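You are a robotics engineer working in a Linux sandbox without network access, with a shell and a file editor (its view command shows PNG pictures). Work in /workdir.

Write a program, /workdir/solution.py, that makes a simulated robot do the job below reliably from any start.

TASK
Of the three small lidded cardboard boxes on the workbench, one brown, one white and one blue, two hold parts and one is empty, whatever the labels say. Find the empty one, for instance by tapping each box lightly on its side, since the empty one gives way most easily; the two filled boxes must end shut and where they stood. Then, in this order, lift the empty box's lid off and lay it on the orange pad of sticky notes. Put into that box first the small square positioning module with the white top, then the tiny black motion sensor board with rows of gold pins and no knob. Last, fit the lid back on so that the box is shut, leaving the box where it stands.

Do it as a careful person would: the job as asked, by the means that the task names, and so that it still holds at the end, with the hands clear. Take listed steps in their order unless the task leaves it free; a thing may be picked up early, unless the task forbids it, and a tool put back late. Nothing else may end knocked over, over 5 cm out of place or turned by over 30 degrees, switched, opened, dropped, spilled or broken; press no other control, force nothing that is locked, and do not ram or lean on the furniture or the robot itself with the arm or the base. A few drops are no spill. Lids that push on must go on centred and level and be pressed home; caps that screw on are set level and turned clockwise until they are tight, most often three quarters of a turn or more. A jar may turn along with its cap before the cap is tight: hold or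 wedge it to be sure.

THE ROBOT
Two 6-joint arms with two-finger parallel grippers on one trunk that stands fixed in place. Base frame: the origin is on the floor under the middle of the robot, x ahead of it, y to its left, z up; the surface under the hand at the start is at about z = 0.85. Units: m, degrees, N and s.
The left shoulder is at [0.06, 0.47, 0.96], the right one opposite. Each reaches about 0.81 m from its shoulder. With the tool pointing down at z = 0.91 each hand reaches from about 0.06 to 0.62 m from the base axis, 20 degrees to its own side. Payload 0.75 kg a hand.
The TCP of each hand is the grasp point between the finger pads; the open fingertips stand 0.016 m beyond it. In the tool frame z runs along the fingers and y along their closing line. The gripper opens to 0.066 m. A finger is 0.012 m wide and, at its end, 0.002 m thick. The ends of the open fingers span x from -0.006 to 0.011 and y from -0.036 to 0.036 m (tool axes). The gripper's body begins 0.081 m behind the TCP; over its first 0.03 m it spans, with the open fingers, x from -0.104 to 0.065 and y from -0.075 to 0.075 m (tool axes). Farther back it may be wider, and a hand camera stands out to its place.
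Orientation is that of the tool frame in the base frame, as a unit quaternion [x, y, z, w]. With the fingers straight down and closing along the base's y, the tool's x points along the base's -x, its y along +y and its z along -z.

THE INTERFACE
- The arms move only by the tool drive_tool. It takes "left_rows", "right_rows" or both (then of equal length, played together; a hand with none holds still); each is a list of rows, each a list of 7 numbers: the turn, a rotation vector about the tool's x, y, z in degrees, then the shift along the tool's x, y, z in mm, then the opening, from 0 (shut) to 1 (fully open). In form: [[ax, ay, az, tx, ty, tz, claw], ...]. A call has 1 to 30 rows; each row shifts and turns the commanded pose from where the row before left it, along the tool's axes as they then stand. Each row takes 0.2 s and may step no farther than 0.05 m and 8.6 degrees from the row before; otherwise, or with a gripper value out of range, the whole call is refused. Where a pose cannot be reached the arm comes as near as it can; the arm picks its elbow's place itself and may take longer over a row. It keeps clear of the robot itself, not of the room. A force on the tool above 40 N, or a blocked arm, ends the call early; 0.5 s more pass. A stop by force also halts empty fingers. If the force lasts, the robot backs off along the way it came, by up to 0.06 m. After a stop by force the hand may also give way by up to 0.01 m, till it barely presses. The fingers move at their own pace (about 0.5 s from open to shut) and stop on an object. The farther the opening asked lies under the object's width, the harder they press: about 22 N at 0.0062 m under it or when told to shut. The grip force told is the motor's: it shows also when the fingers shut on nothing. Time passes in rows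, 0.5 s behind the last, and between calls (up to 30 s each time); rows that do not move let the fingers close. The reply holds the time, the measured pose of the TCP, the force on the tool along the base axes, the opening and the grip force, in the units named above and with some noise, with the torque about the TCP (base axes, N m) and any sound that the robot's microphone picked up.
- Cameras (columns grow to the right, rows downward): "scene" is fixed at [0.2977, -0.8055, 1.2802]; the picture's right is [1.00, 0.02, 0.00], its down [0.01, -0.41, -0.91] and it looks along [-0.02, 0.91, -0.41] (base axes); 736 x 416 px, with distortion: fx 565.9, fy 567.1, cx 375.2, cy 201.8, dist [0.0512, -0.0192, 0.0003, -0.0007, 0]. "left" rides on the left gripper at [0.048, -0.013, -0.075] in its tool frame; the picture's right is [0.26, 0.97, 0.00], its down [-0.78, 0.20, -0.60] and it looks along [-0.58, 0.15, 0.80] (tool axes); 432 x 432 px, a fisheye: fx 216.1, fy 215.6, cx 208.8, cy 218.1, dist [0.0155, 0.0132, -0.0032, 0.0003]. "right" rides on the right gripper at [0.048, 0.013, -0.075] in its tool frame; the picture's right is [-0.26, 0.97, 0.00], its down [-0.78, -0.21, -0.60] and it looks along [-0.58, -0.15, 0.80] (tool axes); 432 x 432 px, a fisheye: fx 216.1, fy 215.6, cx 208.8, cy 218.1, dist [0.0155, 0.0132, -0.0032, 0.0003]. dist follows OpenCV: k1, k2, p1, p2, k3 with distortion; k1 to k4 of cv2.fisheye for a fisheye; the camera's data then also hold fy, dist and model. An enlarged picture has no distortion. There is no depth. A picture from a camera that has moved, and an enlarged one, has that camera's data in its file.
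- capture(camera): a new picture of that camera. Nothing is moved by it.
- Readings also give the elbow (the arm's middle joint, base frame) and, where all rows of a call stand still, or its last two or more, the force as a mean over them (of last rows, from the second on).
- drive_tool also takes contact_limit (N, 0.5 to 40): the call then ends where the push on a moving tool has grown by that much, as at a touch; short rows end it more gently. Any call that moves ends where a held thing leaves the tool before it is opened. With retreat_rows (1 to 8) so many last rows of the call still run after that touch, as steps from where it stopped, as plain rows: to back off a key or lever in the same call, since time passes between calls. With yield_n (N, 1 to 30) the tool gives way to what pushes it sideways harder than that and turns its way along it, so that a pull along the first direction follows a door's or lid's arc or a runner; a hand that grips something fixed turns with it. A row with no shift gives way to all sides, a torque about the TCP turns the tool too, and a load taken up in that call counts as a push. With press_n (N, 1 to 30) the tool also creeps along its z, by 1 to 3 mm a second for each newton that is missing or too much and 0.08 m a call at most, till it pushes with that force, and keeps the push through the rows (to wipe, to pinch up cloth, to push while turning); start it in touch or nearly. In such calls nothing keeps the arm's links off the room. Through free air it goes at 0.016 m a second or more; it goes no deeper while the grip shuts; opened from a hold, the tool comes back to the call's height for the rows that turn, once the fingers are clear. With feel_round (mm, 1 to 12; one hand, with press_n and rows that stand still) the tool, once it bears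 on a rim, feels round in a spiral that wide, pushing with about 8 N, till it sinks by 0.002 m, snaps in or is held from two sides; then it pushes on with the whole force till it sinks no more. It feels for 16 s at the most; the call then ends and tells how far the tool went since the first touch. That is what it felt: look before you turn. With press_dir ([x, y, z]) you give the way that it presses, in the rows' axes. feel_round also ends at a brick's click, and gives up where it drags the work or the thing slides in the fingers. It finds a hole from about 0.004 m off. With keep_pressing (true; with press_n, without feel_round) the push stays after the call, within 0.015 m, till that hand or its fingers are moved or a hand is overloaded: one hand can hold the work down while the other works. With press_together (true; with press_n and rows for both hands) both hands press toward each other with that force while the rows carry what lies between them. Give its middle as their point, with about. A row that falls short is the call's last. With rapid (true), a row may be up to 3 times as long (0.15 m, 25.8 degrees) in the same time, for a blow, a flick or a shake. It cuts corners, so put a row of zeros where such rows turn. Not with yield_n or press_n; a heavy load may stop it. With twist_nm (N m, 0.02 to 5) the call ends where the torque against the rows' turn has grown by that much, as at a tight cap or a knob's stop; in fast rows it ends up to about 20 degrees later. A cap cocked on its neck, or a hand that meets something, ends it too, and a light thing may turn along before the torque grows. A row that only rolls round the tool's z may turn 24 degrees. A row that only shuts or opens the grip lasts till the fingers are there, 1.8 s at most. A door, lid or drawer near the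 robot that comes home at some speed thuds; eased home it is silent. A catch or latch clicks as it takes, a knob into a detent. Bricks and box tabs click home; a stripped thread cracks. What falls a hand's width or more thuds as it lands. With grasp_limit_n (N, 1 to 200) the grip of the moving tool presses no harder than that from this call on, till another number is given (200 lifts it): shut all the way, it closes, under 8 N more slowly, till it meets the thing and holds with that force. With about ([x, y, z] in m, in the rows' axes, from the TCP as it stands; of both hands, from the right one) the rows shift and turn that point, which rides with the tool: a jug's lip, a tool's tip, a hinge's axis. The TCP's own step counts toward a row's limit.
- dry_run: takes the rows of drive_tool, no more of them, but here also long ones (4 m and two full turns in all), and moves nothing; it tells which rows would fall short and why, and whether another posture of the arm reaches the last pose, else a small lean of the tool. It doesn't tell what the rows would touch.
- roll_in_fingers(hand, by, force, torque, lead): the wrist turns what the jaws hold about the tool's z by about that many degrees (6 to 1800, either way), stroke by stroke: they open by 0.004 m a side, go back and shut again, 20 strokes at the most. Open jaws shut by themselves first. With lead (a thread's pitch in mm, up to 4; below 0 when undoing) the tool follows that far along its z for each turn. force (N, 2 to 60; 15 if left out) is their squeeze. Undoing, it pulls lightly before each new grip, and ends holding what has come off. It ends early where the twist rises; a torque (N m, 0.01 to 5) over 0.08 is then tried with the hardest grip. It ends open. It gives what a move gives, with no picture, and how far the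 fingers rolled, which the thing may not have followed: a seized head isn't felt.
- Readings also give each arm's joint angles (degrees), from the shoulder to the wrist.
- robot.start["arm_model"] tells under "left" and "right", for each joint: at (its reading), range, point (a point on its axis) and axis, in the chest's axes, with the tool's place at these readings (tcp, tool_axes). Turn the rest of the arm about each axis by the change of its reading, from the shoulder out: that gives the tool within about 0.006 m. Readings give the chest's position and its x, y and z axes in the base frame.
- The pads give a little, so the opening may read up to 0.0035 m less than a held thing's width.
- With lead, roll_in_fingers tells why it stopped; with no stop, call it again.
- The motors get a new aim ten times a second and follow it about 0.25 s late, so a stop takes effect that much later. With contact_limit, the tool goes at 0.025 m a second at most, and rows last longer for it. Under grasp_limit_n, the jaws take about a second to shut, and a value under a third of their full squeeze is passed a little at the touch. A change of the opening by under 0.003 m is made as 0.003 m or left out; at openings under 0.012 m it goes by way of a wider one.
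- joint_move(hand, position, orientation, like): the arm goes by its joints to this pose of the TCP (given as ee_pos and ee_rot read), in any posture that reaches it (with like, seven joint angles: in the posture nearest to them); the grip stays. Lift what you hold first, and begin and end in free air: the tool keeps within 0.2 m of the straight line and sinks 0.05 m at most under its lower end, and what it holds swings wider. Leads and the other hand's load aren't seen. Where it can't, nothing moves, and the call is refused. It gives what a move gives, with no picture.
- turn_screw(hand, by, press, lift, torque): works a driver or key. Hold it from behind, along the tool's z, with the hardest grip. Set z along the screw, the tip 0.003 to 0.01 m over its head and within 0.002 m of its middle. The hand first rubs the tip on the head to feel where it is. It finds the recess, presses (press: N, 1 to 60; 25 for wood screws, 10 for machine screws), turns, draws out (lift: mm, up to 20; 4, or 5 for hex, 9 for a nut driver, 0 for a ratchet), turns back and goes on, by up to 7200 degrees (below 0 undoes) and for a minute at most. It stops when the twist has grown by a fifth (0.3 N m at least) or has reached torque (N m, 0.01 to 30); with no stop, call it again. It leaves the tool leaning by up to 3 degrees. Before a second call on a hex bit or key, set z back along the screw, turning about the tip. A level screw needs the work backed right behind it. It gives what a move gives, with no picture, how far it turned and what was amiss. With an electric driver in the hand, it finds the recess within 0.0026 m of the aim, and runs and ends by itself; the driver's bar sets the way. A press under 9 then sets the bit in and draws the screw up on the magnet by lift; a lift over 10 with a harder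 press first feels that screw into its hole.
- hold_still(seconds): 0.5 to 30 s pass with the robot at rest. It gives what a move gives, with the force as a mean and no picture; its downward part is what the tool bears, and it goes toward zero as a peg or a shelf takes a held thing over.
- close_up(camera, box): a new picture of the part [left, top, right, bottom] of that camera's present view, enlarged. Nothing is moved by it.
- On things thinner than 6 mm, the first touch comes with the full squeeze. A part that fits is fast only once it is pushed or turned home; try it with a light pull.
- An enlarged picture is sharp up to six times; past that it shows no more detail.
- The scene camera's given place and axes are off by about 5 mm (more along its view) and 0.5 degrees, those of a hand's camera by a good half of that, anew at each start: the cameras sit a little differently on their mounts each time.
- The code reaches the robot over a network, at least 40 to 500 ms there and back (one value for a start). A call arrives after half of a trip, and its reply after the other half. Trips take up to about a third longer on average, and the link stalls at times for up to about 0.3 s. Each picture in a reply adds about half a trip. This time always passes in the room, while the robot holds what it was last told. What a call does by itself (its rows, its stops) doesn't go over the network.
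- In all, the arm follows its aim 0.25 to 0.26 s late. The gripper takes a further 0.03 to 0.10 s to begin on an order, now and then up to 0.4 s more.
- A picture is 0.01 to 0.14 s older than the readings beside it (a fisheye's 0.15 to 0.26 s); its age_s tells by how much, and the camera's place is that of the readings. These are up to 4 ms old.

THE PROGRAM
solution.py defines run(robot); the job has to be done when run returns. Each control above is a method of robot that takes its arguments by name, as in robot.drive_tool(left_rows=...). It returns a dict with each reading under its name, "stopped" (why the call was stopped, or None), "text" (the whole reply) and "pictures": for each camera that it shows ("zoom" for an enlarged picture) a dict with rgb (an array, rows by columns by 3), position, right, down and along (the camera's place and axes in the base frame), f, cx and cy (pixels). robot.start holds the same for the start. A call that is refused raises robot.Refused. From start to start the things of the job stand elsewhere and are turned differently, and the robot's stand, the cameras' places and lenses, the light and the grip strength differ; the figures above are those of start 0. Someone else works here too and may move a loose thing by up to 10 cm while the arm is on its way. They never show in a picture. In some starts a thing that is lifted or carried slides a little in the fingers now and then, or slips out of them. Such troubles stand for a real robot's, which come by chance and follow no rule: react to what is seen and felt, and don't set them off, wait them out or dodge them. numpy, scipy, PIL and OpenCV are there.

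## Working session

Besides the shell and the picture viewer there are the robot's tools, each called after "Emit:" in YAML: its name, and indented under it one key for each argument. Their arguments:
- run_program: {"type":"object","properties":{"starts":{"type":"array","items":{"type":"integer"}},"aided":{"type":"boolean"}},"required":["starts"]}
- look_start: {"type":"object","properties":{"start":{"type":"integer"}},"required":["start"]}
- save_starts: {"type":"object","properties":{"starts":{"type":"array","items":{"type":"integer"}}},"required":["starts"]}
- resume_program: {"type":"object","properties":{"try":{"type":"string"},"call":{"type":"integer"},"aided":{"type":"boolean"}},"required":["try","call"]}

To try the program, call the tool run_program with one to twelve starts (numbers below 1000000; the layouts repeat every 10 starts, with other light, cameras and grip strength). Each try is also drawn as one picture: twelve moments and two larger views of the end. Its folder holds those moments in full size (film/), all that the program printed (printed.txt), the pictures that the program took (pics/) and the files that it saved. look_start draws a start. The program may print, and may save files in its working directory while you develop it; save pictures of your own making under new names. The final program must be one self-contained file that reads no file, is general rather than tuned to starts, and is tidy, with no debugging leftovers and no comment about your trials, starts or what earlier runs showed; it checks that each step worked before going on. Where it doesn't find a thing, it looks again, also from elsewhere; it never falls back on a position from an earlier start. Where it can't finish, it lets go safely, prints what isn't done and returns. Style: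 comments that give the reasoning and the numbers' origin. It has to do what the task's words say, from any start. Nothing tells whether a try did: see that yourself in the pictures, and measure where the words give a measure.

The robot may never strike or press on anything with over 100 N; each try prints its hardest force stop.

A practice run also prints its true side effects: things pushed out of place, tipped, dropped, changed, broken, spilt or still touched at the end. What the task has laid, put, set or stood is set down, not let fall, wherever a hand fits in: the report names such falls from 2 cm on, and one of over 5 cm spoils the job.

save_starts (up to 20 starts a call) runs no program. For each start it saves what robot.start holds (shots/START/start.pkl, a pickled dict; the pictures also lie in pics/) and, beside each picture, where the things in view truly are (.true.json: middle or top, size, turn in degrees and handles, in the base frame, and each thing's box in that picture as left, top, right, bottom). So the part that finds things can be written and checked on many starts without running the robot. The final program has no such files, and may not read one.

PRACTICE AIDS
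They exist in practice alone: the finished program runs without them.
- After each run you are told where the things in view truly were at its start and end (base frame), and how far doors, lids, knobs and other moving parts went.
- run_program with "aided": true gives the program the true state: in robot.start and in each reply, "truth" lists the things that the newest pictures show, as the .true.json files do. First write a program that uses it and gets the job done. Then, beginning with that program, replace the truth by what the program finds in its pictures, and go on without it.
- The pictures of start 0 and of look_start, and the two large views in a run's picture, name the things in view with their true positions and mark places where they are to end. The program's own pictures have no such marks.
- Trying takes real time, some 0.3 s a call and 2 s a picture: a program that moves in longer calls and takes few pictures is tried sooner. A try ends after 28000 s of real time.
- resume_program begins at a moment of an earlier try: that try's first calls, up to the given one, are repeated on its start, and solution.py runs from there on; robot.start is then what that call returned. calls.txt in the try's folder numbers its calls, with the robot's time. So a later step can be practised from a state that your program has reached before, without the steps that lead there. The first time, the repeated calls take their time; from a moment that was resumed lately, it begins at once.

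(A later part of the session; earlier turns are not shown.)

```bash
cd /workdir && cat dev/core.py
```

```text
import cv2
import numpy as np
from scipy.ndimage import gaussian_filter1d
from scipy.optimize import least_squares
from scipy.spatial.transform import Rotation

MM = 0.001
UP = np.array([0.0, 0.0, 1.0])
BENCH = 0.85
LID = np.array([74, 48, 8]) * MM
BOX = np.array([70, 44, 22]) * MM
SHUT_TOP = 23 * MM
LABEL = np.array([54, 30]) * MM
PAD = np.array([76, 76, 10]) * MM
OPEN = 66 * MM
PINCH = np.array([2.8, 0, 16]) * MM
MOUNT = np.array([48.2, 12.8, -74.8]) * MM
MOUNT_AXES = np.array([[-0.2560, 0.9667, 0.0], [-0.7759, -0.2056, -0.5964], [-0.5766, -0.1525, 0.8027]]).T


class Trouble(Exception):
    pass


def turn(vector):
    return Rotation.from_rotvec(vector).as_matrix()


def turn_vector(matrix):
    return Rotation.from_matrix(matrix).as_rotvec()


def unit(v):
    return v / np.linalg.norm(v, axis=-1, keepdims=True)


class Pose:
    def __init__(self, p=(0, 0, 0), R=np.eye(3)):
        self.p, self.R = np.array(p, float), np.array(R, float)

    def __call__(self, points):
        return np.asarray(points) @ self.R.T + self.p

    def __matmul__(self, other):
        return Pose(self(other.p), self.R @ other.R)

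    def inverse(self):
        return Pose(-self.R.T @ self.p, self.R.T)

    def moved(self, shift, rotation=(0, 0, 0)):
        return Pose(self.p + shift, turn(rotation) @ self.R)

    def to(self, other):
        return np.r_[other.p - self.p, turn_vector(other.R @ self.R.T)]

    @property
    def yaw(self):
        return np.arctan2(self.R[1, 0], self.R[0, 0])

    @property
    def tilt(self):
        return np.degrees(np.arccos(min(1.0, abs(self.R[2, 2]))))


def flat(x, y, z, yaw):
    return Pose((x, y, z), turn(UP * yaw))


def rectangle(size, z=0.0):
    return np.array([[1, 1, 0], [-1, 1, 0], [-1, -1, 0], [1, -1, 0]]) * [size[0] / 2, size[1] / 2, 0] + UP * z


def block(size):
    return np.r_[rectangle(size), rectangle(size, -size[2])]


class View:
    def __init__(self, picture, pose):
        self.rgb = picture["rgb"].astype(np.float32)
        self.pose = pose
        self.f = np.array([picture["f"], picture.get("fy", picture["f"])])
        self.c = np.array([picture["cx"], picture["cy"]])
        self.fisheye = picture.get("model") == "fisheye"
        self.dist = np.array(picture.get("dist", np.zeros(5)), float)
        self.hidden = np.zeros(self.rgb.shape[:2], np.uint8)

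    def project(self, points):
        q = (np.asarray(points) - self.pose.p) @ self.pose.R
        if self.fisheye:
            r = np.hypot(q[..., :1], q[..., 1:2]) + 1e-12
            angle = np.arctan2(r, q[..., 2:])
            xy = q[..., :2] / r * angle * np.polyval(np.r_[self.dist[::-1], 1], angle ** 2)
        else:
            xy = q[..., :2] / np.maximum(q[..., 2:], 1e-3)
            r2 = (xy ** 2).sum(-1, keepdims=True)
            xy = xy * (1 + self.dist[0] * r2 + self.dist[1] * r2 ** 2)
        return xy * self.f + self.c

    def sample(self, uv, image=None):
        image = self.rgb if image is None else image
        flat_uv = uv.reshape(-1, uv.shape[-2], 2).astype(np.float32)
        out = cv2.remap(image, flat_uv, None, cv2.INTER_LINEAR, borderMode=cv2.BORDER_REPLICATE)
        return out.reshape(uv.shape[:-1] + image.shape[2:])

    def hide(self, points):
        hull = cv2.convexHull(np.clip(self.project(points), -9999, 9999).astype(np.int32))
        cv2.fillConvexPoly(self.hidden, hull, 1)
        cv2.polylines(self.hidden, [hull], True, 1, 7)

    def shows(self, uv):
        rows, columns = self.hidden.shape
        inside = (uv > 2).all(-1) & (uv < [columns - 3, rows - 3]).all(-1)
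        index = np.where(inside[..., None], uv, 0).round().astype(int)
        return inside & (self.hidden[index[..., 1], index[..., 0]] == 0)

    def pixel_size(self, point):
        q = (point - self.pose.p) @ self.pose.R
        return (np.linalg.norm(q) if self.fisheye else q[2]) / self.f[0]


EDGE_POINTS = 24


def trace_edges(view, edges, reach):
    """edges: (n,2,3) world, parallel, shifted alike."""
    along = np.linspace(0.07, 0.93, EDGE_POINTS)
    points = edges[:, :1] + (edges[:, 1:] - edges[:, :1]) * along[:, None]
    uv = view.project(points)
    tangent = unit(np.gradient(uv, axis=1))
    normal = tangent[..., ::-1] * [1, -1]
    shown = view.shows(uv)
    half = max(3, int(np.ceil(2 * reach)))
    steps = np.arange(-half - 8, half + 9) / 2
    line = uv[:, :, None] + normal[:, :, None] * steps[:, None]
    profile = sum(view.sample(line + k * tangent[:, :, None]) for k in (-1.2, 0, 1.2)) / 3
    slope = 2 * gaussian_filter1d(profile, 1.8, axis=2, order=1) * (view.shows(line) & shown[..., None])[..., None]
    ends = np.arange(-half, half + 1, 1 + half // 12)
    first, last = [g.ravel() for g in np.meshgrid(ends, ends)]
    index = np.rint(first[:, None] + (last - first)[:, None] * np.linspace(0, 1, EDGE_POINTS)).astype(int) + half + 8
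    step = slope[:, np.arange(EDGE_POINTS), index].sum(2) / np.maximum(shown.sum(1), 6)[:, None, None]
    score = np.sqrt(np.linalg.norm(step, axis=2)).sum(0) * (1 - 0.08 * (first ** 2 + last ** 2) / half ** 2)
    best = score.argmax()
    colour = step[:, best] / (np.linalg.norm(step[:, best], axis=1, keepdims=True) + 1e-6)
    near = index[best][:, None] + np.arange(-4, 5)
    response = np.einsum("epsc,ec->eps", slope[:, np.arange(EDGE_POINTS)[:, None], near], colour)
    peak = response[..., 1:-1].argmax(2)[..., None] + 1
    a, b, c = (np.take_along_axis(response, peak + k, 2)[..., 0] for k in (-1, 0, 1))
    offset = steps[index[best]] + (peak[..., 0] - 4 + np.clip((a - c) / (2 * (a - 2 * b + c) - 1e-6), -1, 1)) / 2
    found = shown & (b > 1.5) & (b >= a) & (b >= c)
    return points[shown], (uv + normal * offset[..., None])[shown], normal[shown], np.where(found, b, 0)[shown]


def fit_outline(views, outline, pose, doubt, reaches=(3 * MM, 1.2 * MM, 0, 0)):
    """doubt: (shift xyz m, rot xyz rad)."""
    start, doubt = pose, np.asarray(doubt, float)
    for reach in reaches:
        marks = []
        for view in views:
            pixels = reach / view.pixel_size(pose.p)
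            groups = outline(pose.inverse()(view.pose.p), view.pixel_size(pose.p))
            groups = groups if reach else [[edge] for group in groups for edge in group]
            traced = [trace_edges(view, pose(np.array(group)), pixels) for group in groups]
            points, uv, normal, strength = (np.concatenate(part) for part in zip(*traced))
            marks.append((view, pose.inverse()(points), uv, normal, strength))
        strength = np.concatenate([mark[4] for mark in marks])
        if (strength > 0).sum() < 20:
            return pose, 0.0

        def misfit(trial):
            return np.concatenate([((v.project(trial(p)) - uv) * n).sum(1) for v, p, uv, n, _ in marks])

        for spread in (4, 2, 1, 0.7, 0.5, 0.5):
            error = misfit(pose)
            slopes = np.array([(misfit(pose.moved(d[:3], d[3:])) - error) / 1e-6 for d in 1e-6 * np.eye(6)]).T
            weight = np.minimum(strength / 8, 1) / (1 + (error / spread) ** 2)
            change = -np.linalg.solve(slopes.T @ (slopes * weight[:, None]) + np.diag(doubt ** -2),
                                      slopes.T @ (error * weight) + start.to(pose) / doubt ** 2)
            pose = pose.moved(change[:3], change[3:])
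    return pose, float(((abs(misfit(pose)) < 1.0) & (strength > 0)).mean())


def sides(size, z=0.0):
    corners = rectangle(size, z)
    return np.stack([corners, np.roll(corners, -1, 0)], 1)


OUTWARD = np.array([[0, 1, 0], [-1, 0, 0], [0, -1, 0], [1, 0, 0]], float)


def block_outline(size, label=None):
    def outline(eye, pixel):
        groups = []
        for k, (top, foot) in enumerate(zip(sides(size), sides(size, -size[2]))):
            seen_height = size[2] * OUTWARD[k] @ unit(eye - top.mean(0)) / pixel
            group = [top, foot] if seen_height > 3 else [(top + foot) / 2] if seen_height > 0 else [top]
            groups.append(group + ([sides(label)[k]] if label is not None else []))
        return groups
    return outline


def finger(width, side, back):
    """corners: inner near, inner far, outer far, outer near at the tip, and `back` behind it. tool frame"""
    tip = np.array([[7.8, -0.1, 16], [-2.1, -0.1, 16], [-2.1, 2.0, 16], [7.8, 2.0, 16]]) * MM + [0, width / 2, 0]
    taper = np.array([[0.203, 0.096, -1], [-0.351, 0.096, -1], [-0.351, 0.426, -1], [0.203, 0.426, -1]])
    return np.r_[tip, tip + taper * back] * [1, side, 1]


def finger_edges(width, side):
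    c = finger(width, side, 15 * MM)
    return np.array([[c[7], c[3]], [c[0], c[1]], [c[1], c[5]]])


class Arm:
    JOINTS = [0, 1, 3, 4, 5, 6]

    def __init__(self, robot, side):
        self.robot, self.side, self.sign = robot, side, 1 if side == "left" else -1
        start = robot.start
        model = start["arm_model"][side]
        chest = np.array(start["chest position"])
        self.model_at = np.radians(model["at"])[self.JOINTS]
        self.model_points = np.array(model["point"])[self.JOINTS] + chest
        self.model_axes = unit(np.array(model["axis"])[self.JOINTS])
        self.model_tcp = np.array(model["tcp"]) + chest
        self.shoulder = self.model_points[1]
        mirror = np.diag([1, -self.sign, 1])
        self.mount = Pose(mirror @ MOUNT, mirror @ MOUNT_AXES @ np.diag([-self.sign, 1, 1]))
        self.mount.R = Rotation.from_matrix(self.mount.R).as_matrix()
        self.camera = self.mount            # true camera in the tool frame
        self.lens = start["pictures"][side]
        self.bias = np.zeros(3)
        self.take(start)
        self.bias = self.tool_in(self.lens).p - self.read.p
        self.take(start)
        self.aim = self.read
        self.opening = 1.0
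        self.level, self.rise = np.eye(3), 0.0
        self.lag = np.radians([[0.2, 0.5, 0.3, 0.3, 0.3, 0.3], [-0.2, -0.7, -0.3, -0.3, -0.3, -0.3]])
        self.load = None

    def take(self, reply):
        self.reply = reply
        self.read = Pose(np.array(reply[self.side + "_ee_pos"]) + self.bias,
                         Rotation.from_quat(reply[self.side + "_ee_rot"]).as_matrix())
        self.joints = np.radians(reply[self.side + "_joint angles"])[self.JOINTS]
        self.width = reply[self.side + "_grip_width"]
        self.squeeze = reply[self.side + "_grip_force"]

    def tool_in(self, picture):
        axes = Rotation.from_matrix(np.c_[picture["right"], picture["down"], picture["along"]]).as_matrix()
        return Pose(picture["position"], axes) @ self.mount.inverse()

    def true(self, read):
        """pinch pose in the levelled frame from a read TCP pose"""
        return Pose(read.p + UP * self.rise, self.level @ read.R) @ Pose(PINCH)

    def as_read(self, pinch):
        tool = pinch @ Pose(-PINCH)
        return Pose(tool.p - UP * self.rise, self.level.T @ tool.R)

    @property
    def pose(self):
        return self.true(self.read)

    def jacobian(self):
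        chain, points, axes = Pose(), [], []
        for point, axis, angle in zip(self.model_points, self.model_axes, self.joints - self.model_at):
            points.append(chain(point))
            axes.append(chain.R @ axis)
            rotation = turn(axis * angle)
            chain = chain @ Pose(point - rotation @ point, rotation)
        return np.c_[np.cross(axes, chain(self.model_tcp) - points), axes].T

    def send(self, aims, **options):
        for k in range(0, len(aims), 30):
            rows = []
            for aim in aims[k:k + 30]:
                step = self.aim.inverse() @ aim
                rows.append(np.r_[np.degrees(turn_vector(step.R)), step.p / MM, self.opening].tolist())
                self.aim = aim
            self.take(self.robot.drive_tool(**{self.side + "_rows": rows}, **options))
            if self.reply["stopped"]:
                self.aim = self.read
                return False
        return True

    def path(self, first, last, step):
        twist = first.to(last)
        count = int(max(1, np.ceil(np.linalg.norm(twist[:3]) / step), np.ceil(np.degrees(np.linalg.norm(twist[3:])) / 7)))
        return [first.moved(twist[:3] * k / count, twist[3:] * k / count) for k in range(1, count + 1)]

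    def travel(self, *targets, step=0.03, **options):
        aims = [self.aim]
        for target in targets:
            aims += self.path(aims[-1], self.as_read(target), step)
        return self.send(aims[1:], **options)

    def glide(self, target, step=0.008, **options):
        """short move with friction feed-forward"""
        goal, jac = self.as_read(target), self.jacobian()
        wanted = np.linalg.solve(jac, self.read.to(goal))
        moving = abs(wanted) > np.radians([0.02, 0.03, 0.03, 0.15, 0.15, 0.2])
        middle = self.lag.mean(0)
        lead = np.where(moving, np.where(wanted > 0, self.lag[0], self.lag[1]), middle)
        ahead, rest = jac @ lead, jac @ middle
        before = self.read
        aims = [self.read.moved(ahead[:3], ahead[3:])]
        aims = self.path(self.aim, aims[0], 0.04) + self.path(aims[0], goal.moved(ahead[:3], ahead[3:]), step)
        pushed = aims[-1]
        aims += [pushed, pushed] + self.path(pushed, goal.moved(rest[:3], rest[3:]), 0.04)
        if not self.send(aims, **options):
            return False
        self.learn(before, pushed, wanted, moving)
        return True

    def learn(self, before, pushed, wanted, moving):
        jac = self.jacobian()
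        lag = np.linalg.solve(jac, self.read.to(pushed))
        went = np.linalg.solve(jac, before.to(self.read)) * np.sign(wanted)
        for k in np.flatnonzero(moving):
            way = 0 if wanted[k] > 0 else 1
            gain = 0.7 if went[k] > np.radians(0.3) else 0.4
            self.lag[way, k] += gain * (lag[k] - self.lag[way, k])
            if went[k] < 0.2 * abs(wanted[k]):
                self.lag[way, k] += np.sign(wanted[k]) * np.radians(0.03)

    def settle(self, target, across=0.7 * MM, height=1.0 * MM, tries=6, log=None):
        for _ in range(tries):
            miss = self.pose.to(target)
            if log is not None: log.append(miss)
            if np.hypot(*miss[:2]) < across and abs(miss[2]) < height and np.linalg.norm(miss[3:]) < np.radians(0.8):
                return True
            self.glide(target)
        return False

    def grip(self, width, force=None):
        self.opening = float(np.clip(width / OPEN, 0, 1))
        self.send([self.aim] * 4, **({"grasp_limit_n": force} if force else {}))

    # -- seeing
    def view(self, picture):
        tool = self.true(self.tool_in(picture)) @ Pose(-PINCH)
        view = View(picture, tool @ self.camera)
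        view.tool_read = self.tool_in(picture)
        view.pinch = tool @ Pose(PINCH)
        for side in (-1, 1):
            view.hide(tool(finger(self.width, side, 0.05)))
        if self.load is not None:
            view.hide(view.pinch(self.load))
        return view

    def wide_view(self):
        return self.view(self.robot.capture(camera=self.side)["pictures"][self.side])

    def close_view(self, points, margin=5 * MM):
        eye = self.pose @ Pose(-PINCH) @ self.camera
        q = eye.inverse()(points)
        depth = np.maximum(q[:, 2:], 0.02)
        want = np.r_[((q[:, :2] - margin) / depth).min(0), ((q[:, :2] + margin) / depth).max(0)]
        lens = self.lens
        K = np.array([[lens["f"], 0, lens["cx"]], [0, lens["fy"], lens["cy"]], [0, 0, 1]])

        def window(box):
            grid = np.stack(np.meshgrid(np.linspace(box[0], box[2], 3), np.linspace(box[1], box[3], 3)), -1)
            xy = cv2.fisheye.undistortPoints(grid.reshape(-1, 1, 2), K, np.array(lens["dist"]))[:, 0]
            return np.r_[xy.min(0), xy.max(0)]

        middle = View(lens, Pose()).project(np.r_[(want[:2] + want[2:]) / 2, 1])
        box = least_squares(lambda b: window(b) - want, np.r_[middle - 10, middle + 10]).x
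        box = np.clip(np.rint(box), [0, 0, 8, 8], [424, 424, 432, 432])
        box[2:] = np.maximum(box[2:], box[:2] + 8)
        return self.view(self.robot.close_up(camera=self.side, box=[int(b) for b in box])["pictures"]["zoom"])

    def calibrate_camera(self):
        views, shifts = [], []
        for side in (-1, 1):
            view = self.close_view(self.pose(finger(self.width, side, 12 * MM) - PINCH), 9 * MM)
            view.pose, view.side = self.mount, side
            view.hidden[:] = 0
            views.append(view)
        return self.fit_fingers(views)

    def fit_fingers(self, views):
        rays = []
        for view in views:
            edges = finger_edges(self.width, view.side)
            uv = view.project(edges[:, :1] + (edges[:, 1:] - edges[:, :1]) * np.linspace(0.05, 0.95, 20)[:, None])
            outward = unit(np.gradient(uv, axis=1))[..., ::-1] * [1, -1] * -view.side
            grey = np.log(cv2.GaussianBlur(view.rgb.mean(2), (0, 0), 2) + 20)
            shifts = np.stack(np.meshgrid(*[np.arange(-150, 151, 3)] * 2), -1).reshape(-1, 1, 2)
            contrast = [view.sample(shifts + (uv + k * outward).reshape(-1, 2), grey) for k in (6, -6)]
            shift = shifts[np.minimum(contrast[0] - contrast[1], 0.7).mean(1).argmax(), 0]
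            tip = edges[1].mean(0)
            rays.append((tip, view.pose.R @ unit(np.r_[(view.project(tip) + shift - view.c) / view.f, 1])))
        across = [np.eye(3) - np.outer(ray, ray) for _, ray in rays]
        eye = np.linalg.solve(sum(across), sum(a @ tip for a, (tip, _) in zip(across, rays)))
        edges = np.concatenate([finger_edges(self.width, side) for side in (-1, 1)])
        middle = Pose(PINCH)
        pose, quality = fit_outline(views, lambda eye, pixel: (edges - PINCH)[:, None], Pose(PINCH + self.mount.p - eye),
                                    [5 * MM] * 3 + [0.002] * 3, (1.5 * MM, 0.6 * MM, 0))
        camera = middle @ pose.inverse() @ self.mount
        if quality > 0.7 and np.linalg.norm(camera.p - self.mount.p) < 15 * MM:
            self.camera = camera
            return quality
        return 0

    def relevel(self, view, top, height):
        """top: a level face of known height, as fitted in the view. Returns its pose in the corrected frame."""
        seen = view.pinch.inverse() @ top
        axis = np.cross(top.R[:, 2], UP)
        level = turn(axis) @ self.level
        self.level = turn(turn_vector(level) * [1, 1, 0])
        top = self.true(view.tool_read) @ seen
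        self.rise += height - top.p[2]
        return flat(*top.p[:2], height, top.yaw)


def hand(point, heading, lean=0.0):
    """fingers down; tool x toward heading; lean about the closing line (positive: hand falls toward the camera's side)"""
    return Pose(point, turn(UP * heading) @ turn([0, lean, 0]) @ np.diag([1, -1, -1]))
```

```bash
cd /workdir && cat dev/ex.py && cat solution.py && cat dev/mont.py && ls runs dev shots
```

```text
from core import *
import pickle
np.set_printoptions(precision=2,suppress=True,linewidth=160)
def extra(r): return [l for l in r['text'].split('\n') if not l.startswith(('left_','right_','chest','clock','left joints','right joints'))]
def birdseye(view,c,half,z,res):
    n=int(half/res); g=np.arange(-n,n+1)*res
    X,Y=np.meshgrid(g+c[0],g+c[1]); uv=view.project(np.dstack([X,Y,np.full_like(X,z)]))
    return view.sample(uv),view.shows(uv),np.array([c[0]-n*res,c[1]-n*res])
def white_rect(view,c,z):
    im,ok,o=birdseye(view,c,.08,z,.0005)
    wood=np.median(im[ok],0); top=np.percentile(im[ok].min(1),97)
    m=((im.min(2)>wood[2]+.6*(top-wood[2]))&ok).astype(np.uint8)
    cs,_=cv2.findContours(m,cv2.RETR_EXTERNAL,cv2.CHAIN_APPROX_NONE)
    cs=[k for k in cs if cv2.contourArea(k)>3000]
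    (x,y),(w,h),a=min((cv2.minAreaRect(k) for k in cs),key=lambda r:np.hypot(r[0][0]-160,r[0][1]-160))
    if w<h: a+=90; w,h=h,w
    return flat(o[0]+x*.0005,o[1]+y*.0005,z,np.radians(a)),w/2,h/2
def look_lid(a,c,height=BENCH+SHUT_TOP,guess=None,label=None):
    v=a.close_view(flat(*c[:2],height,np.pi/2)(block(LID)),.016 if guess is None else .006)
    if guess is None: guess,w,h=white_rect(v,c,height)
    p,q=fit_outline([v],block_outline(LID,label),guess,[.01]*3+[.1]*3)
    t=np.degrees(p.R[:2,2]); z=p.p[2]
    return v,p,q
def setup(robot,side):
    a=Arm(robot,side); b=Arm(robot,'right' if side=='left' else 'left')
    b.travel(hand([.28,-.45*a.sign,1.05],np.pi))
    a.travel(hand([.28,.25*a.sign,1.0],np.pi)); print('cal',a.calibrate_camera())
    return a,b
def fmt(p): return f'{p.p*1000} yaw {np.degrees(p.yaw):.1f} tilt {np.degrees(p.R[:2,2])}'
def locate(a,c,hd):
    a.travel(hand([c[0],c[1],.94],hd)); a.glide(hand([c[0],c[1],.91],hd))
    v,p,q=look_lid(a,c); print('first',fmt(p),q); lid=a.relevel(v,p,BENCH+SHUT_TOP)
    yaw=hd+(lid.yaw-hd+np.pi/2)%np.pi-np.pi/2
    a.settle(hand(lid.p+UP*.02,yaw),.0015,.002)
    v,p,q=look_lid(a,lid.p,guess=lid); print('second',fmt(p),q); lid=a.relevel(v,p,BENCH+SHUT_TOP)
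    yaw=hd+(lid.yaw-hd+np.pi/2)%np.pi-np.pi/2
    print(' level',np.degrees(turn_vector(a.level)),'rise',a.rise*1000,'white',white_rect(v,lid.p,lid.p[2])[1:])
    return flat(*lid.p,yaw)
import sys; sys.path.insert(0,'/workdir/dev')
from ex import *
def run(robot):
    a,b=setup(robot,'left'); hd=np.pi/2
    for c in [(.25,.191),(.38,.191),(.28,.351)]:
        lid=locate(a,c,hd); yaw=lid.yaw
        def moved(tag):
            nonlocal lid
            a.glide(hand(lid.p+UP*.025,yaw)); v,p,q=look_lid(a,lid.p,guess=lid); new=a.relevel(v,p,BENCH+SHUT_TOP)
            print(tag,'box moved',lid.inverse()(new.p)*1000,round(q,2)); lid=flat(*new.p,hd+(new.yaw-hd+np.pi/2)%np.pi-np.pi/2)
        # one open finger beside the long side
        for s,mode in((1,'slow'),(-1,'quick'),(1,'rapid')):
            g=hand(lid(np.array([0,0,-.012])),yaw); a.settle(g,.001); y=lid.R[:,1]*s
            if mode=='slow':
                for k in range(1,8):
                    a.send([a.aim.moved(y*.002)]+[a.aim.moved(y*.002)]*3); print('  ',round((a.pose.p-g.p)@y*1000,1),round(np.array(a.reply['left_mean force'])@y,1),a.squeeze,extra(a.reply),end='')
                print()
            else:
                a0=a.aim; d=.014 if mode=='quick' else .022
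                a.send([a0.moved(y*d)]*(2 if mode=='quick' else 1)+[a0],**({'rapid':True} if mode=='rapid' else {})); print('  ',extra(a.reply),[k for k in a.reply if not k.startswith(('left','right'))])
            a.glide(g); moved(mode)
        # finger pushes with the lightest grip
        g=hand(lid(np.array([0,-.006,-.012])),yaw); a.settle(g,.001)
        for w in(.060,.056,.052):
            a.grip(w,1); print('  grip',w,a.width,[a.robot.hold_still(seconds=.5)['left_grip_force'] for _ in range(3)],extra(a.reply))
        a.grip(OPEN,200); moved('finger')
        a.travel(hand(lid.p+UP*.06,yaw))
import cv2, numpy as np, sys
def mont(ims, cols, path, scale=1.0):
    h=max(i.shape[0] for i in ims); w=max(i.shape[1] for i in ims)
    rows=(len(ims)+cols-1)//cols
    M=np.zeros((rows*h,cols*w,3),np.uint8)
    for k,i in enumerate(ims):
        if i.ndim==2: i=cv2.cvtColor(i,cv2.COLOR_GRAY2BGR)
        M[(k//cols)*h:(k//cols)*h+i.shape[0],(k%cols)*w:(k%cols)*w+i.shape[1]]=i
    if scale!=1: M=cv2.resize(M,None,fx=scale,fy=scale,interpolation=cv2.INTER_AREA if scale<1 else cv2.INTER_CUBIC)
    cv2.imwrite(path,M)
if __name__=='__main__':
    mont([cv2.imread(p) for p in sys.argv[4:]],int(sys.argv[2]),sys.argv[1],float(sys.argv[3]))
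dev:
__pycache__
a1.py
a2.py
a3.py
a4.py
a5.py
core.py
ex.py
m1.png
m2.png
mont.py
t1.py
x.py

runs:
002_start1
003_start3
004_start3
005_start4
006_start4
007_start4
008_start4
009_start0
009_start1
009_start2
009_start3
009_start4
009_start5
009_start6
009_start7
009_start8
009_start9
010_start16
011_start16

shots:
0
1
10
11
12
13
14
15
16
17
18
19
2
3
4
5
6
7
8
9
```

```bash
cd /workdir && python3 -c "
import pickle,numpy as np
np.set_printoptions(precision=3,suppress=True)
s=pickle.load(open('shots/16/start.pkl','rb'))
for side in ('left','right'):
    m=s['arm_model'][side]
    for k in range(7): print(side,k,m['at'][k],m['range'][k],np.array(m['point'][k]),np.array(m['axis'][k]))
    print(m['tcp'])
print(s['text'][:600])
"; cat shots/16/pics/*scene*.true.json | python3 -c "
import json,sys
d=json.load(sys.stdin)
for t in (d if isinstance(d,list) else d.get('things',d)): print(t)
" | cut -c1-220; cat runs/010_start16/printed.txt | tail -30 | cut -c1-200; ls runs/010_start16
```

```text
left 0 37.63 [-175.0, 175.0] [ 0.06   0.47  -0.048] [ 0.  0. -1.]
left 1 -4.03 [-104.0, 70.0] [0.06 0.47 0.  ] [0.611 0.792 0.   ]
left 2 0.0 [0.0, 0.0] [0.06 0.47 0.  ] [0. 0. 0.]
left 3 81.79 [2.0, 178.0] [0.09  0.447 0.303] [0.611 0.792 0.   ]
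left 4 -0.04 [-175.0, 175.0] [0.245 0.327 0.346] [-0.774  0.597 -0.212]
left 5 102.77 [-105.0, 126.0] [0.323 0.268 0.367] [0.611 0.792 0.001]
left 6 37.59 [-175.0, 175.0] [0.322 0.268 0.262] [ 0.007 -0.006  1.   ]
[0.3212, 0.2688, 0.1673]
right 0 0.11 [-175.0, 175.0] [ 0.06  -0.47  -0.048] [0. 0. 1.]
right 1 -3.86 [-104.0, 70.0] [ 0.06 -0.47  0.  ] [-0.002  1.     0.   ]
right 2 0.0 [0.0, 0.0] [ 0.06 -0.47  0.  ] [0. 0. 0.]
right 3 99.05 [2.0, 178.0] [ 0.099 -0.47   0.303] [-0.002  1.     0.   ]
right 4 -0.13 [-175.0, 175.0] [ 0.298 -0.469  0.285] [ 0.996  0.002 -0.09 ]
right 5 85.38 [-105.0, 126.0] [ 0.398 -0.469  0.276] [-0.002  1.    -0.002]
right 6 0.15 [-175.0, 175.0] [ 0.397 -0.47   0.172] [-0.01  -0.002 -1.   ]
[0.3961, -0.4698, 0.0765]
clock: 0.0
left_ee_pos: [0.3211, 0.2687, 1.1273]
left_ee_rot: [0.0, 1.0, 0.004, -0.003]
left_ft_force: [0.5, 0.6, 0.0]
left_torque: [-0.02, -0.02, 0.01]
left_grip_width: 0.066
left_grip_force: 0.1
left_joint angles: [37.6, -4.0, 0.0, 81.8, 0.0, 102.8, 37.6]
left_elbow: [0.09, 0.447, 1.263]
right_ee_pos: [0.3962, -0.4698, 1.0364]
right_ee_rot: [0.001, 1.0, -0.001, -0.004]
right_ft_force: [0.1, -0.3, 0.2]
right_torque: [-0.02, 0.05, -0.01]
right_grip_width: 0.066
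right_grip_force: 0.2
right_joint angles: [0.1, -3.9, 0.0, 99.1, -0.1, 85.4, 0.2]
right_elbow: [0.0992, -0.4699, 1.2631]
chest positio
{'name': 'box lid', 'centre': [0.38, 0.191, 0.869], 'size': [0.074, 0.048, 0.008], 'yaw': -90.0, 'tilt': 0, 'foot_top_z': [0.865, 0.873], 'box': [267, 276, 312, 295]}
{'name': 'sticky notes', 'centre': [0.305, 0.008, 0.855], 'size': [0.076, 0.076, 0.01], 'yaw': -172.0, 'tilt': 0, 'foot_top_z': [0.85, 0.86], 'box': [374, 289, 432, 318]}
{'name': 'positioning module', 'centre': [0.421, 0.283, 0.853], 'size': [0.022, 0.023, 0.006], 'yaw': -79.0, 'tilt': 0, 'foot_top_z': [0.85, 0.856], 'box': [229, 284, 243, 293]}
{'name': 'parts box', 'centre': [0.38, 0.191, 0.861], 'size': [0.07, 0.044, 0.022], 'yaw': -90.0, 'tilt': 0, 'foot_top_z': [0.85, 0.872], 'box': [269, 291, 311, 302]}
{'name': 'motion sensor board', 'centre': [0.407, 0.111, 0.856], 'size': [0.018, 0.023, 0.013], 'yaw': 137.0, 'tilt': 1, 'foot_top_z': [0.85, 0.863], 'box': [326, 279, 340, 287]}
{'name': 'brass tip cleaner', 'centre': [0.56, -0.56, 0.863], 'size': [0.062, 0.062, 0.026], 'yaw': -90.0, 'tilt': 0, 'foot_top_z': [0.85, 0.876]}
{'name': 'soldering iron', 'centre': [0.629, -0.475, 0.891], 'size': [0.194, 0.016, 0.016], 'yaw': 0.0, 'tilt': 1, 'foot_top_z': [0.881, 0.9]}
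{'name': 'box lid', 'centre': [0.28, 0.351, 0.869], 'size': [0.074, 0.048, 0.008], 'yaw': -90.0, 'tilt': 0, 'foot_top_z': [0.865, 0.873], 'box': [155, 307, 212, 330]}
{'name': 'box lid', 'centre': [0.25, 0.191, 0.869], 'size': [0.074, 0.048, 0.008], 'yaw': -90.0, 'tilt': 0, 'foot_top_z': [0.865, 0.873], 'box': [268, 306, 320, 330]}
{'name': 'solder wire', 'centre': [0.538, -0.652, 0.876], 'corners': [[0.589, -0.653, 0.889], [0.425, -0.638, 0.85], [0.425, -0.638, 0.85], [0.589, -0.654, 0.886]], 'top_z': 0.907, 'box': [656, 214, 693, 258]}
{'name': 'parts box', 'centre': [0.28, 0.351, 0.861], 'size': [0.07, 0.044, 0.022], 'yaw': -90.0, 'tilt': 0, 'foot_top_z': [0.85, 0.872], 'box': [157, 320, 211, 339]}
{'name': 'iron cord', 'centre': [0.552, -0.632, 0.857], 'corners': [[0.73, -0.608, 0.874], [0.514, -0.474, 0.886], [0.469, -0.674, 0.852], [0.589, -0.734, 0.852]], 'top_z': 0.89, 'box': [632, 226, 703, 255]}
{'name': 'parts box', 'centre': [0.25, 0.191, 0.861], 'size': [0.07, 0.044, 0.022], 'yaw': -90.0, 'tilt': 0, 'foot_top_z': [0.85, 0.872], 'box': [270, 325, 318, 338]}
{'name': 'solder spool', 'centre': [0.57, -0.655, 0.888], 'moves': 'turns', 'axis': [0.0, -1.0, 0.0], 'pivot': [0.57, -0.655, 0.888], 'now': -0.0, 'shut_open': [0.0, 360.0], 'box': [643, 210, 669, 233]}
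{'name': 'solder reel stand', 'centre': [0.57, -0.655, 0.874], 'size': [0.062, 0.062, 0.048], 'yaw': -90.0, 'tilt': 0, 'foot_top_z': [0.85, 0.898], 'box': [634, 217, 674, 242]}
{'name': 'header board', 'centre': [0.63, -0.345, 0.858], 'size': [0.05, 0.07, 0.012], 'yaw': -90.0, 'tilt': 0, 'foot_top_z': [0.852, 0.864], 'box': [501, 227, 533, 240]}
  down 0.005 [-0.6   1.22 -6.3 ] [-2.4, 3.0, -1.7] []
  down 0.002 [-0.69  1.1  -3.7 ] [-2.6, 2.3, -2.4] []
  down -0.001 [-1.93  1.54 -2.29] [2.9, -3.9, 6.6] []
after [250.4  187.97 875.87] yaw 93.5 tilt [ 0.   -2.49] 0.8416666666666667
first [379.56 189.38 873.6 ] yaw 93.3 tilt [-0.11 -0.04] 1.0
second [379.64 189.27 872.58] yaw 93.3 tilt [-0.02  0.2 ] 1.0
 level [ 0.57 -0.4   0.  ] rise -1.2782494616477846 white (73.5233383178711, 47.68464279174805)
settled True [array([  0.6 ,   0.36, -26.68]), array([-0.55,  1.1 ,  0.34]), array([1.12, 0.78, 1.52]), array([ 0.6 , -0.39,  1.03]), array([1.02, 0.03, 0.73]), array([0.31, 0.2 , 0.34])]
grip 0.048 6.9 []
gripped [379.49 189.43 872.9 ] yaw 93.2 tilt [-0.04 -0.1 ] 0.9285714285714286 in hand [ 0.08 -0.03 -7.06] yaw -0.1 tilt [-0.15 -0.05]
[6.6, -5.2, -1.0] []
lifted [380.72 189.43 901.04] yaw 93.5 tilt [0.44 0.33] 0.9166666666666666 in hand [ 0.62 -0.02 -7.22] yaw -0.1 tilt [0.33 0.19]
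  down 0.008 [ 0.09  0.67 -8.89] [0.2, 1.1, -1.8] []
  down 0.005 [ 0.01 -0.04 -6.31] [-2.4, 2.4, -2.5] []
  down 0.002 [-0.14  0.31 -3.  ] [-2.0, 2.4, -2.9] []
  down -0.001 [-0.31  1.07 -1.39] [-2.4, 2.1, -1.0] []
after [379.69 187.56 876.39] yaw 93.2 tilt [ 0.46 -5.77] 0.85
first [279.96 348.38 873.12] yaw 93.4 tilt [-0.4 -0.4] 1.0
second [279.58 348.55 872.62] yaw 93.5 tilt [0.05 0.4 ] 1.0
 level [ 0.57 -0.05  0.  ] rise -1.0496651763201026 white (53.801273345947266, 29.78563117980957)
settled False [array([  0.37,   0.89, -27.4 ]), array([-0.65,  0.95, -1.08]), array([ 0.27, -0.86,  0.5 ]), array([-0.8 ,  1.11, -4.37]), array([0.78, 0.64, 0.8 ]), array([ 0.19,  0.23, -1.08])]
grip 0.048 6.7 []
gripped [279.44 348.72 872.71] yaw 93.5 tilt [0.06 0.16] 0.9759036144578314 in hand [ 0.97  0.   -6.75] yaw -0.0 tilt [ 0.04 -0.08]
[3.2, -2.9, -0.6] []
lifted [278.28 349.78 902.07] yaw 93.5 tilt [0.38 0.13] 0.8433734939759037 in hand [ 0.97  0.03 -6.7 ] yaw -0.0 tilt [0.06 0.01]
  down 0.008 [-0.55  1.49 -8.39] [2.5, 0.4, -2.5] []
  down 0.005 [-0.87  1.61 -6.29] [2.3, -0.6, 4.1] []
  down 0.002 [-1.1   1.58 -5.48] [-4.1, 1.6, 3.1] []
  down -0.001 [-1.62  1.21 -0.29] [7.9, -4.3, 4.2] []
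after [282.46 348.94 879.7 ] yaw 91.7 tilt [  8.22 -17.23] 0.5583333333333333
calls.txt
film
film.png
pics
printed.txt
solution.py
```

```bash
cd /workdir && ls runs/009_start0/pics runs/010_start16/pics | head -50; python3 dev/mont.py dev/m1.png 3 1 shots/3/pics/*left.png shots/3/pics/*right.png shots/8/pics/*left.png
```

```text
runs/009_start0/pics:
000_left.json
000_left.png
000_right.json
000_right.png
000_scene.json
000_scene.png
005_zoom.json
005_zoom.png
006_zoom.json
006_zoom.png
008_zoom.json
008_zoom.png
009_zoom.json
009_zoom.png
012_zoom.json
012_zoom.png
013_zoom.json
013_zoom.png
015_zoom.json
015_zoom.png
016_zoom.json
016_zoom.png

runs/010_start16/pics:
000_left.json
000_left.png
000_right.json
000_right.png
000_scene.json
000_scene.png
003_zoom.json
003_zoom.png
004_zoom.json
004_zoom.png
008_zoom.json
008_zoom.png
010_zoom.json
010_zoom.png
019_zoom.json
019_zoom.png
022_zoom.json
022_zoom.png
024_zoom.json
024_zoom.png
034_zoom.json
034_zoom.png
043_zoom.json
043_zoom.png
048_zoom.json
```

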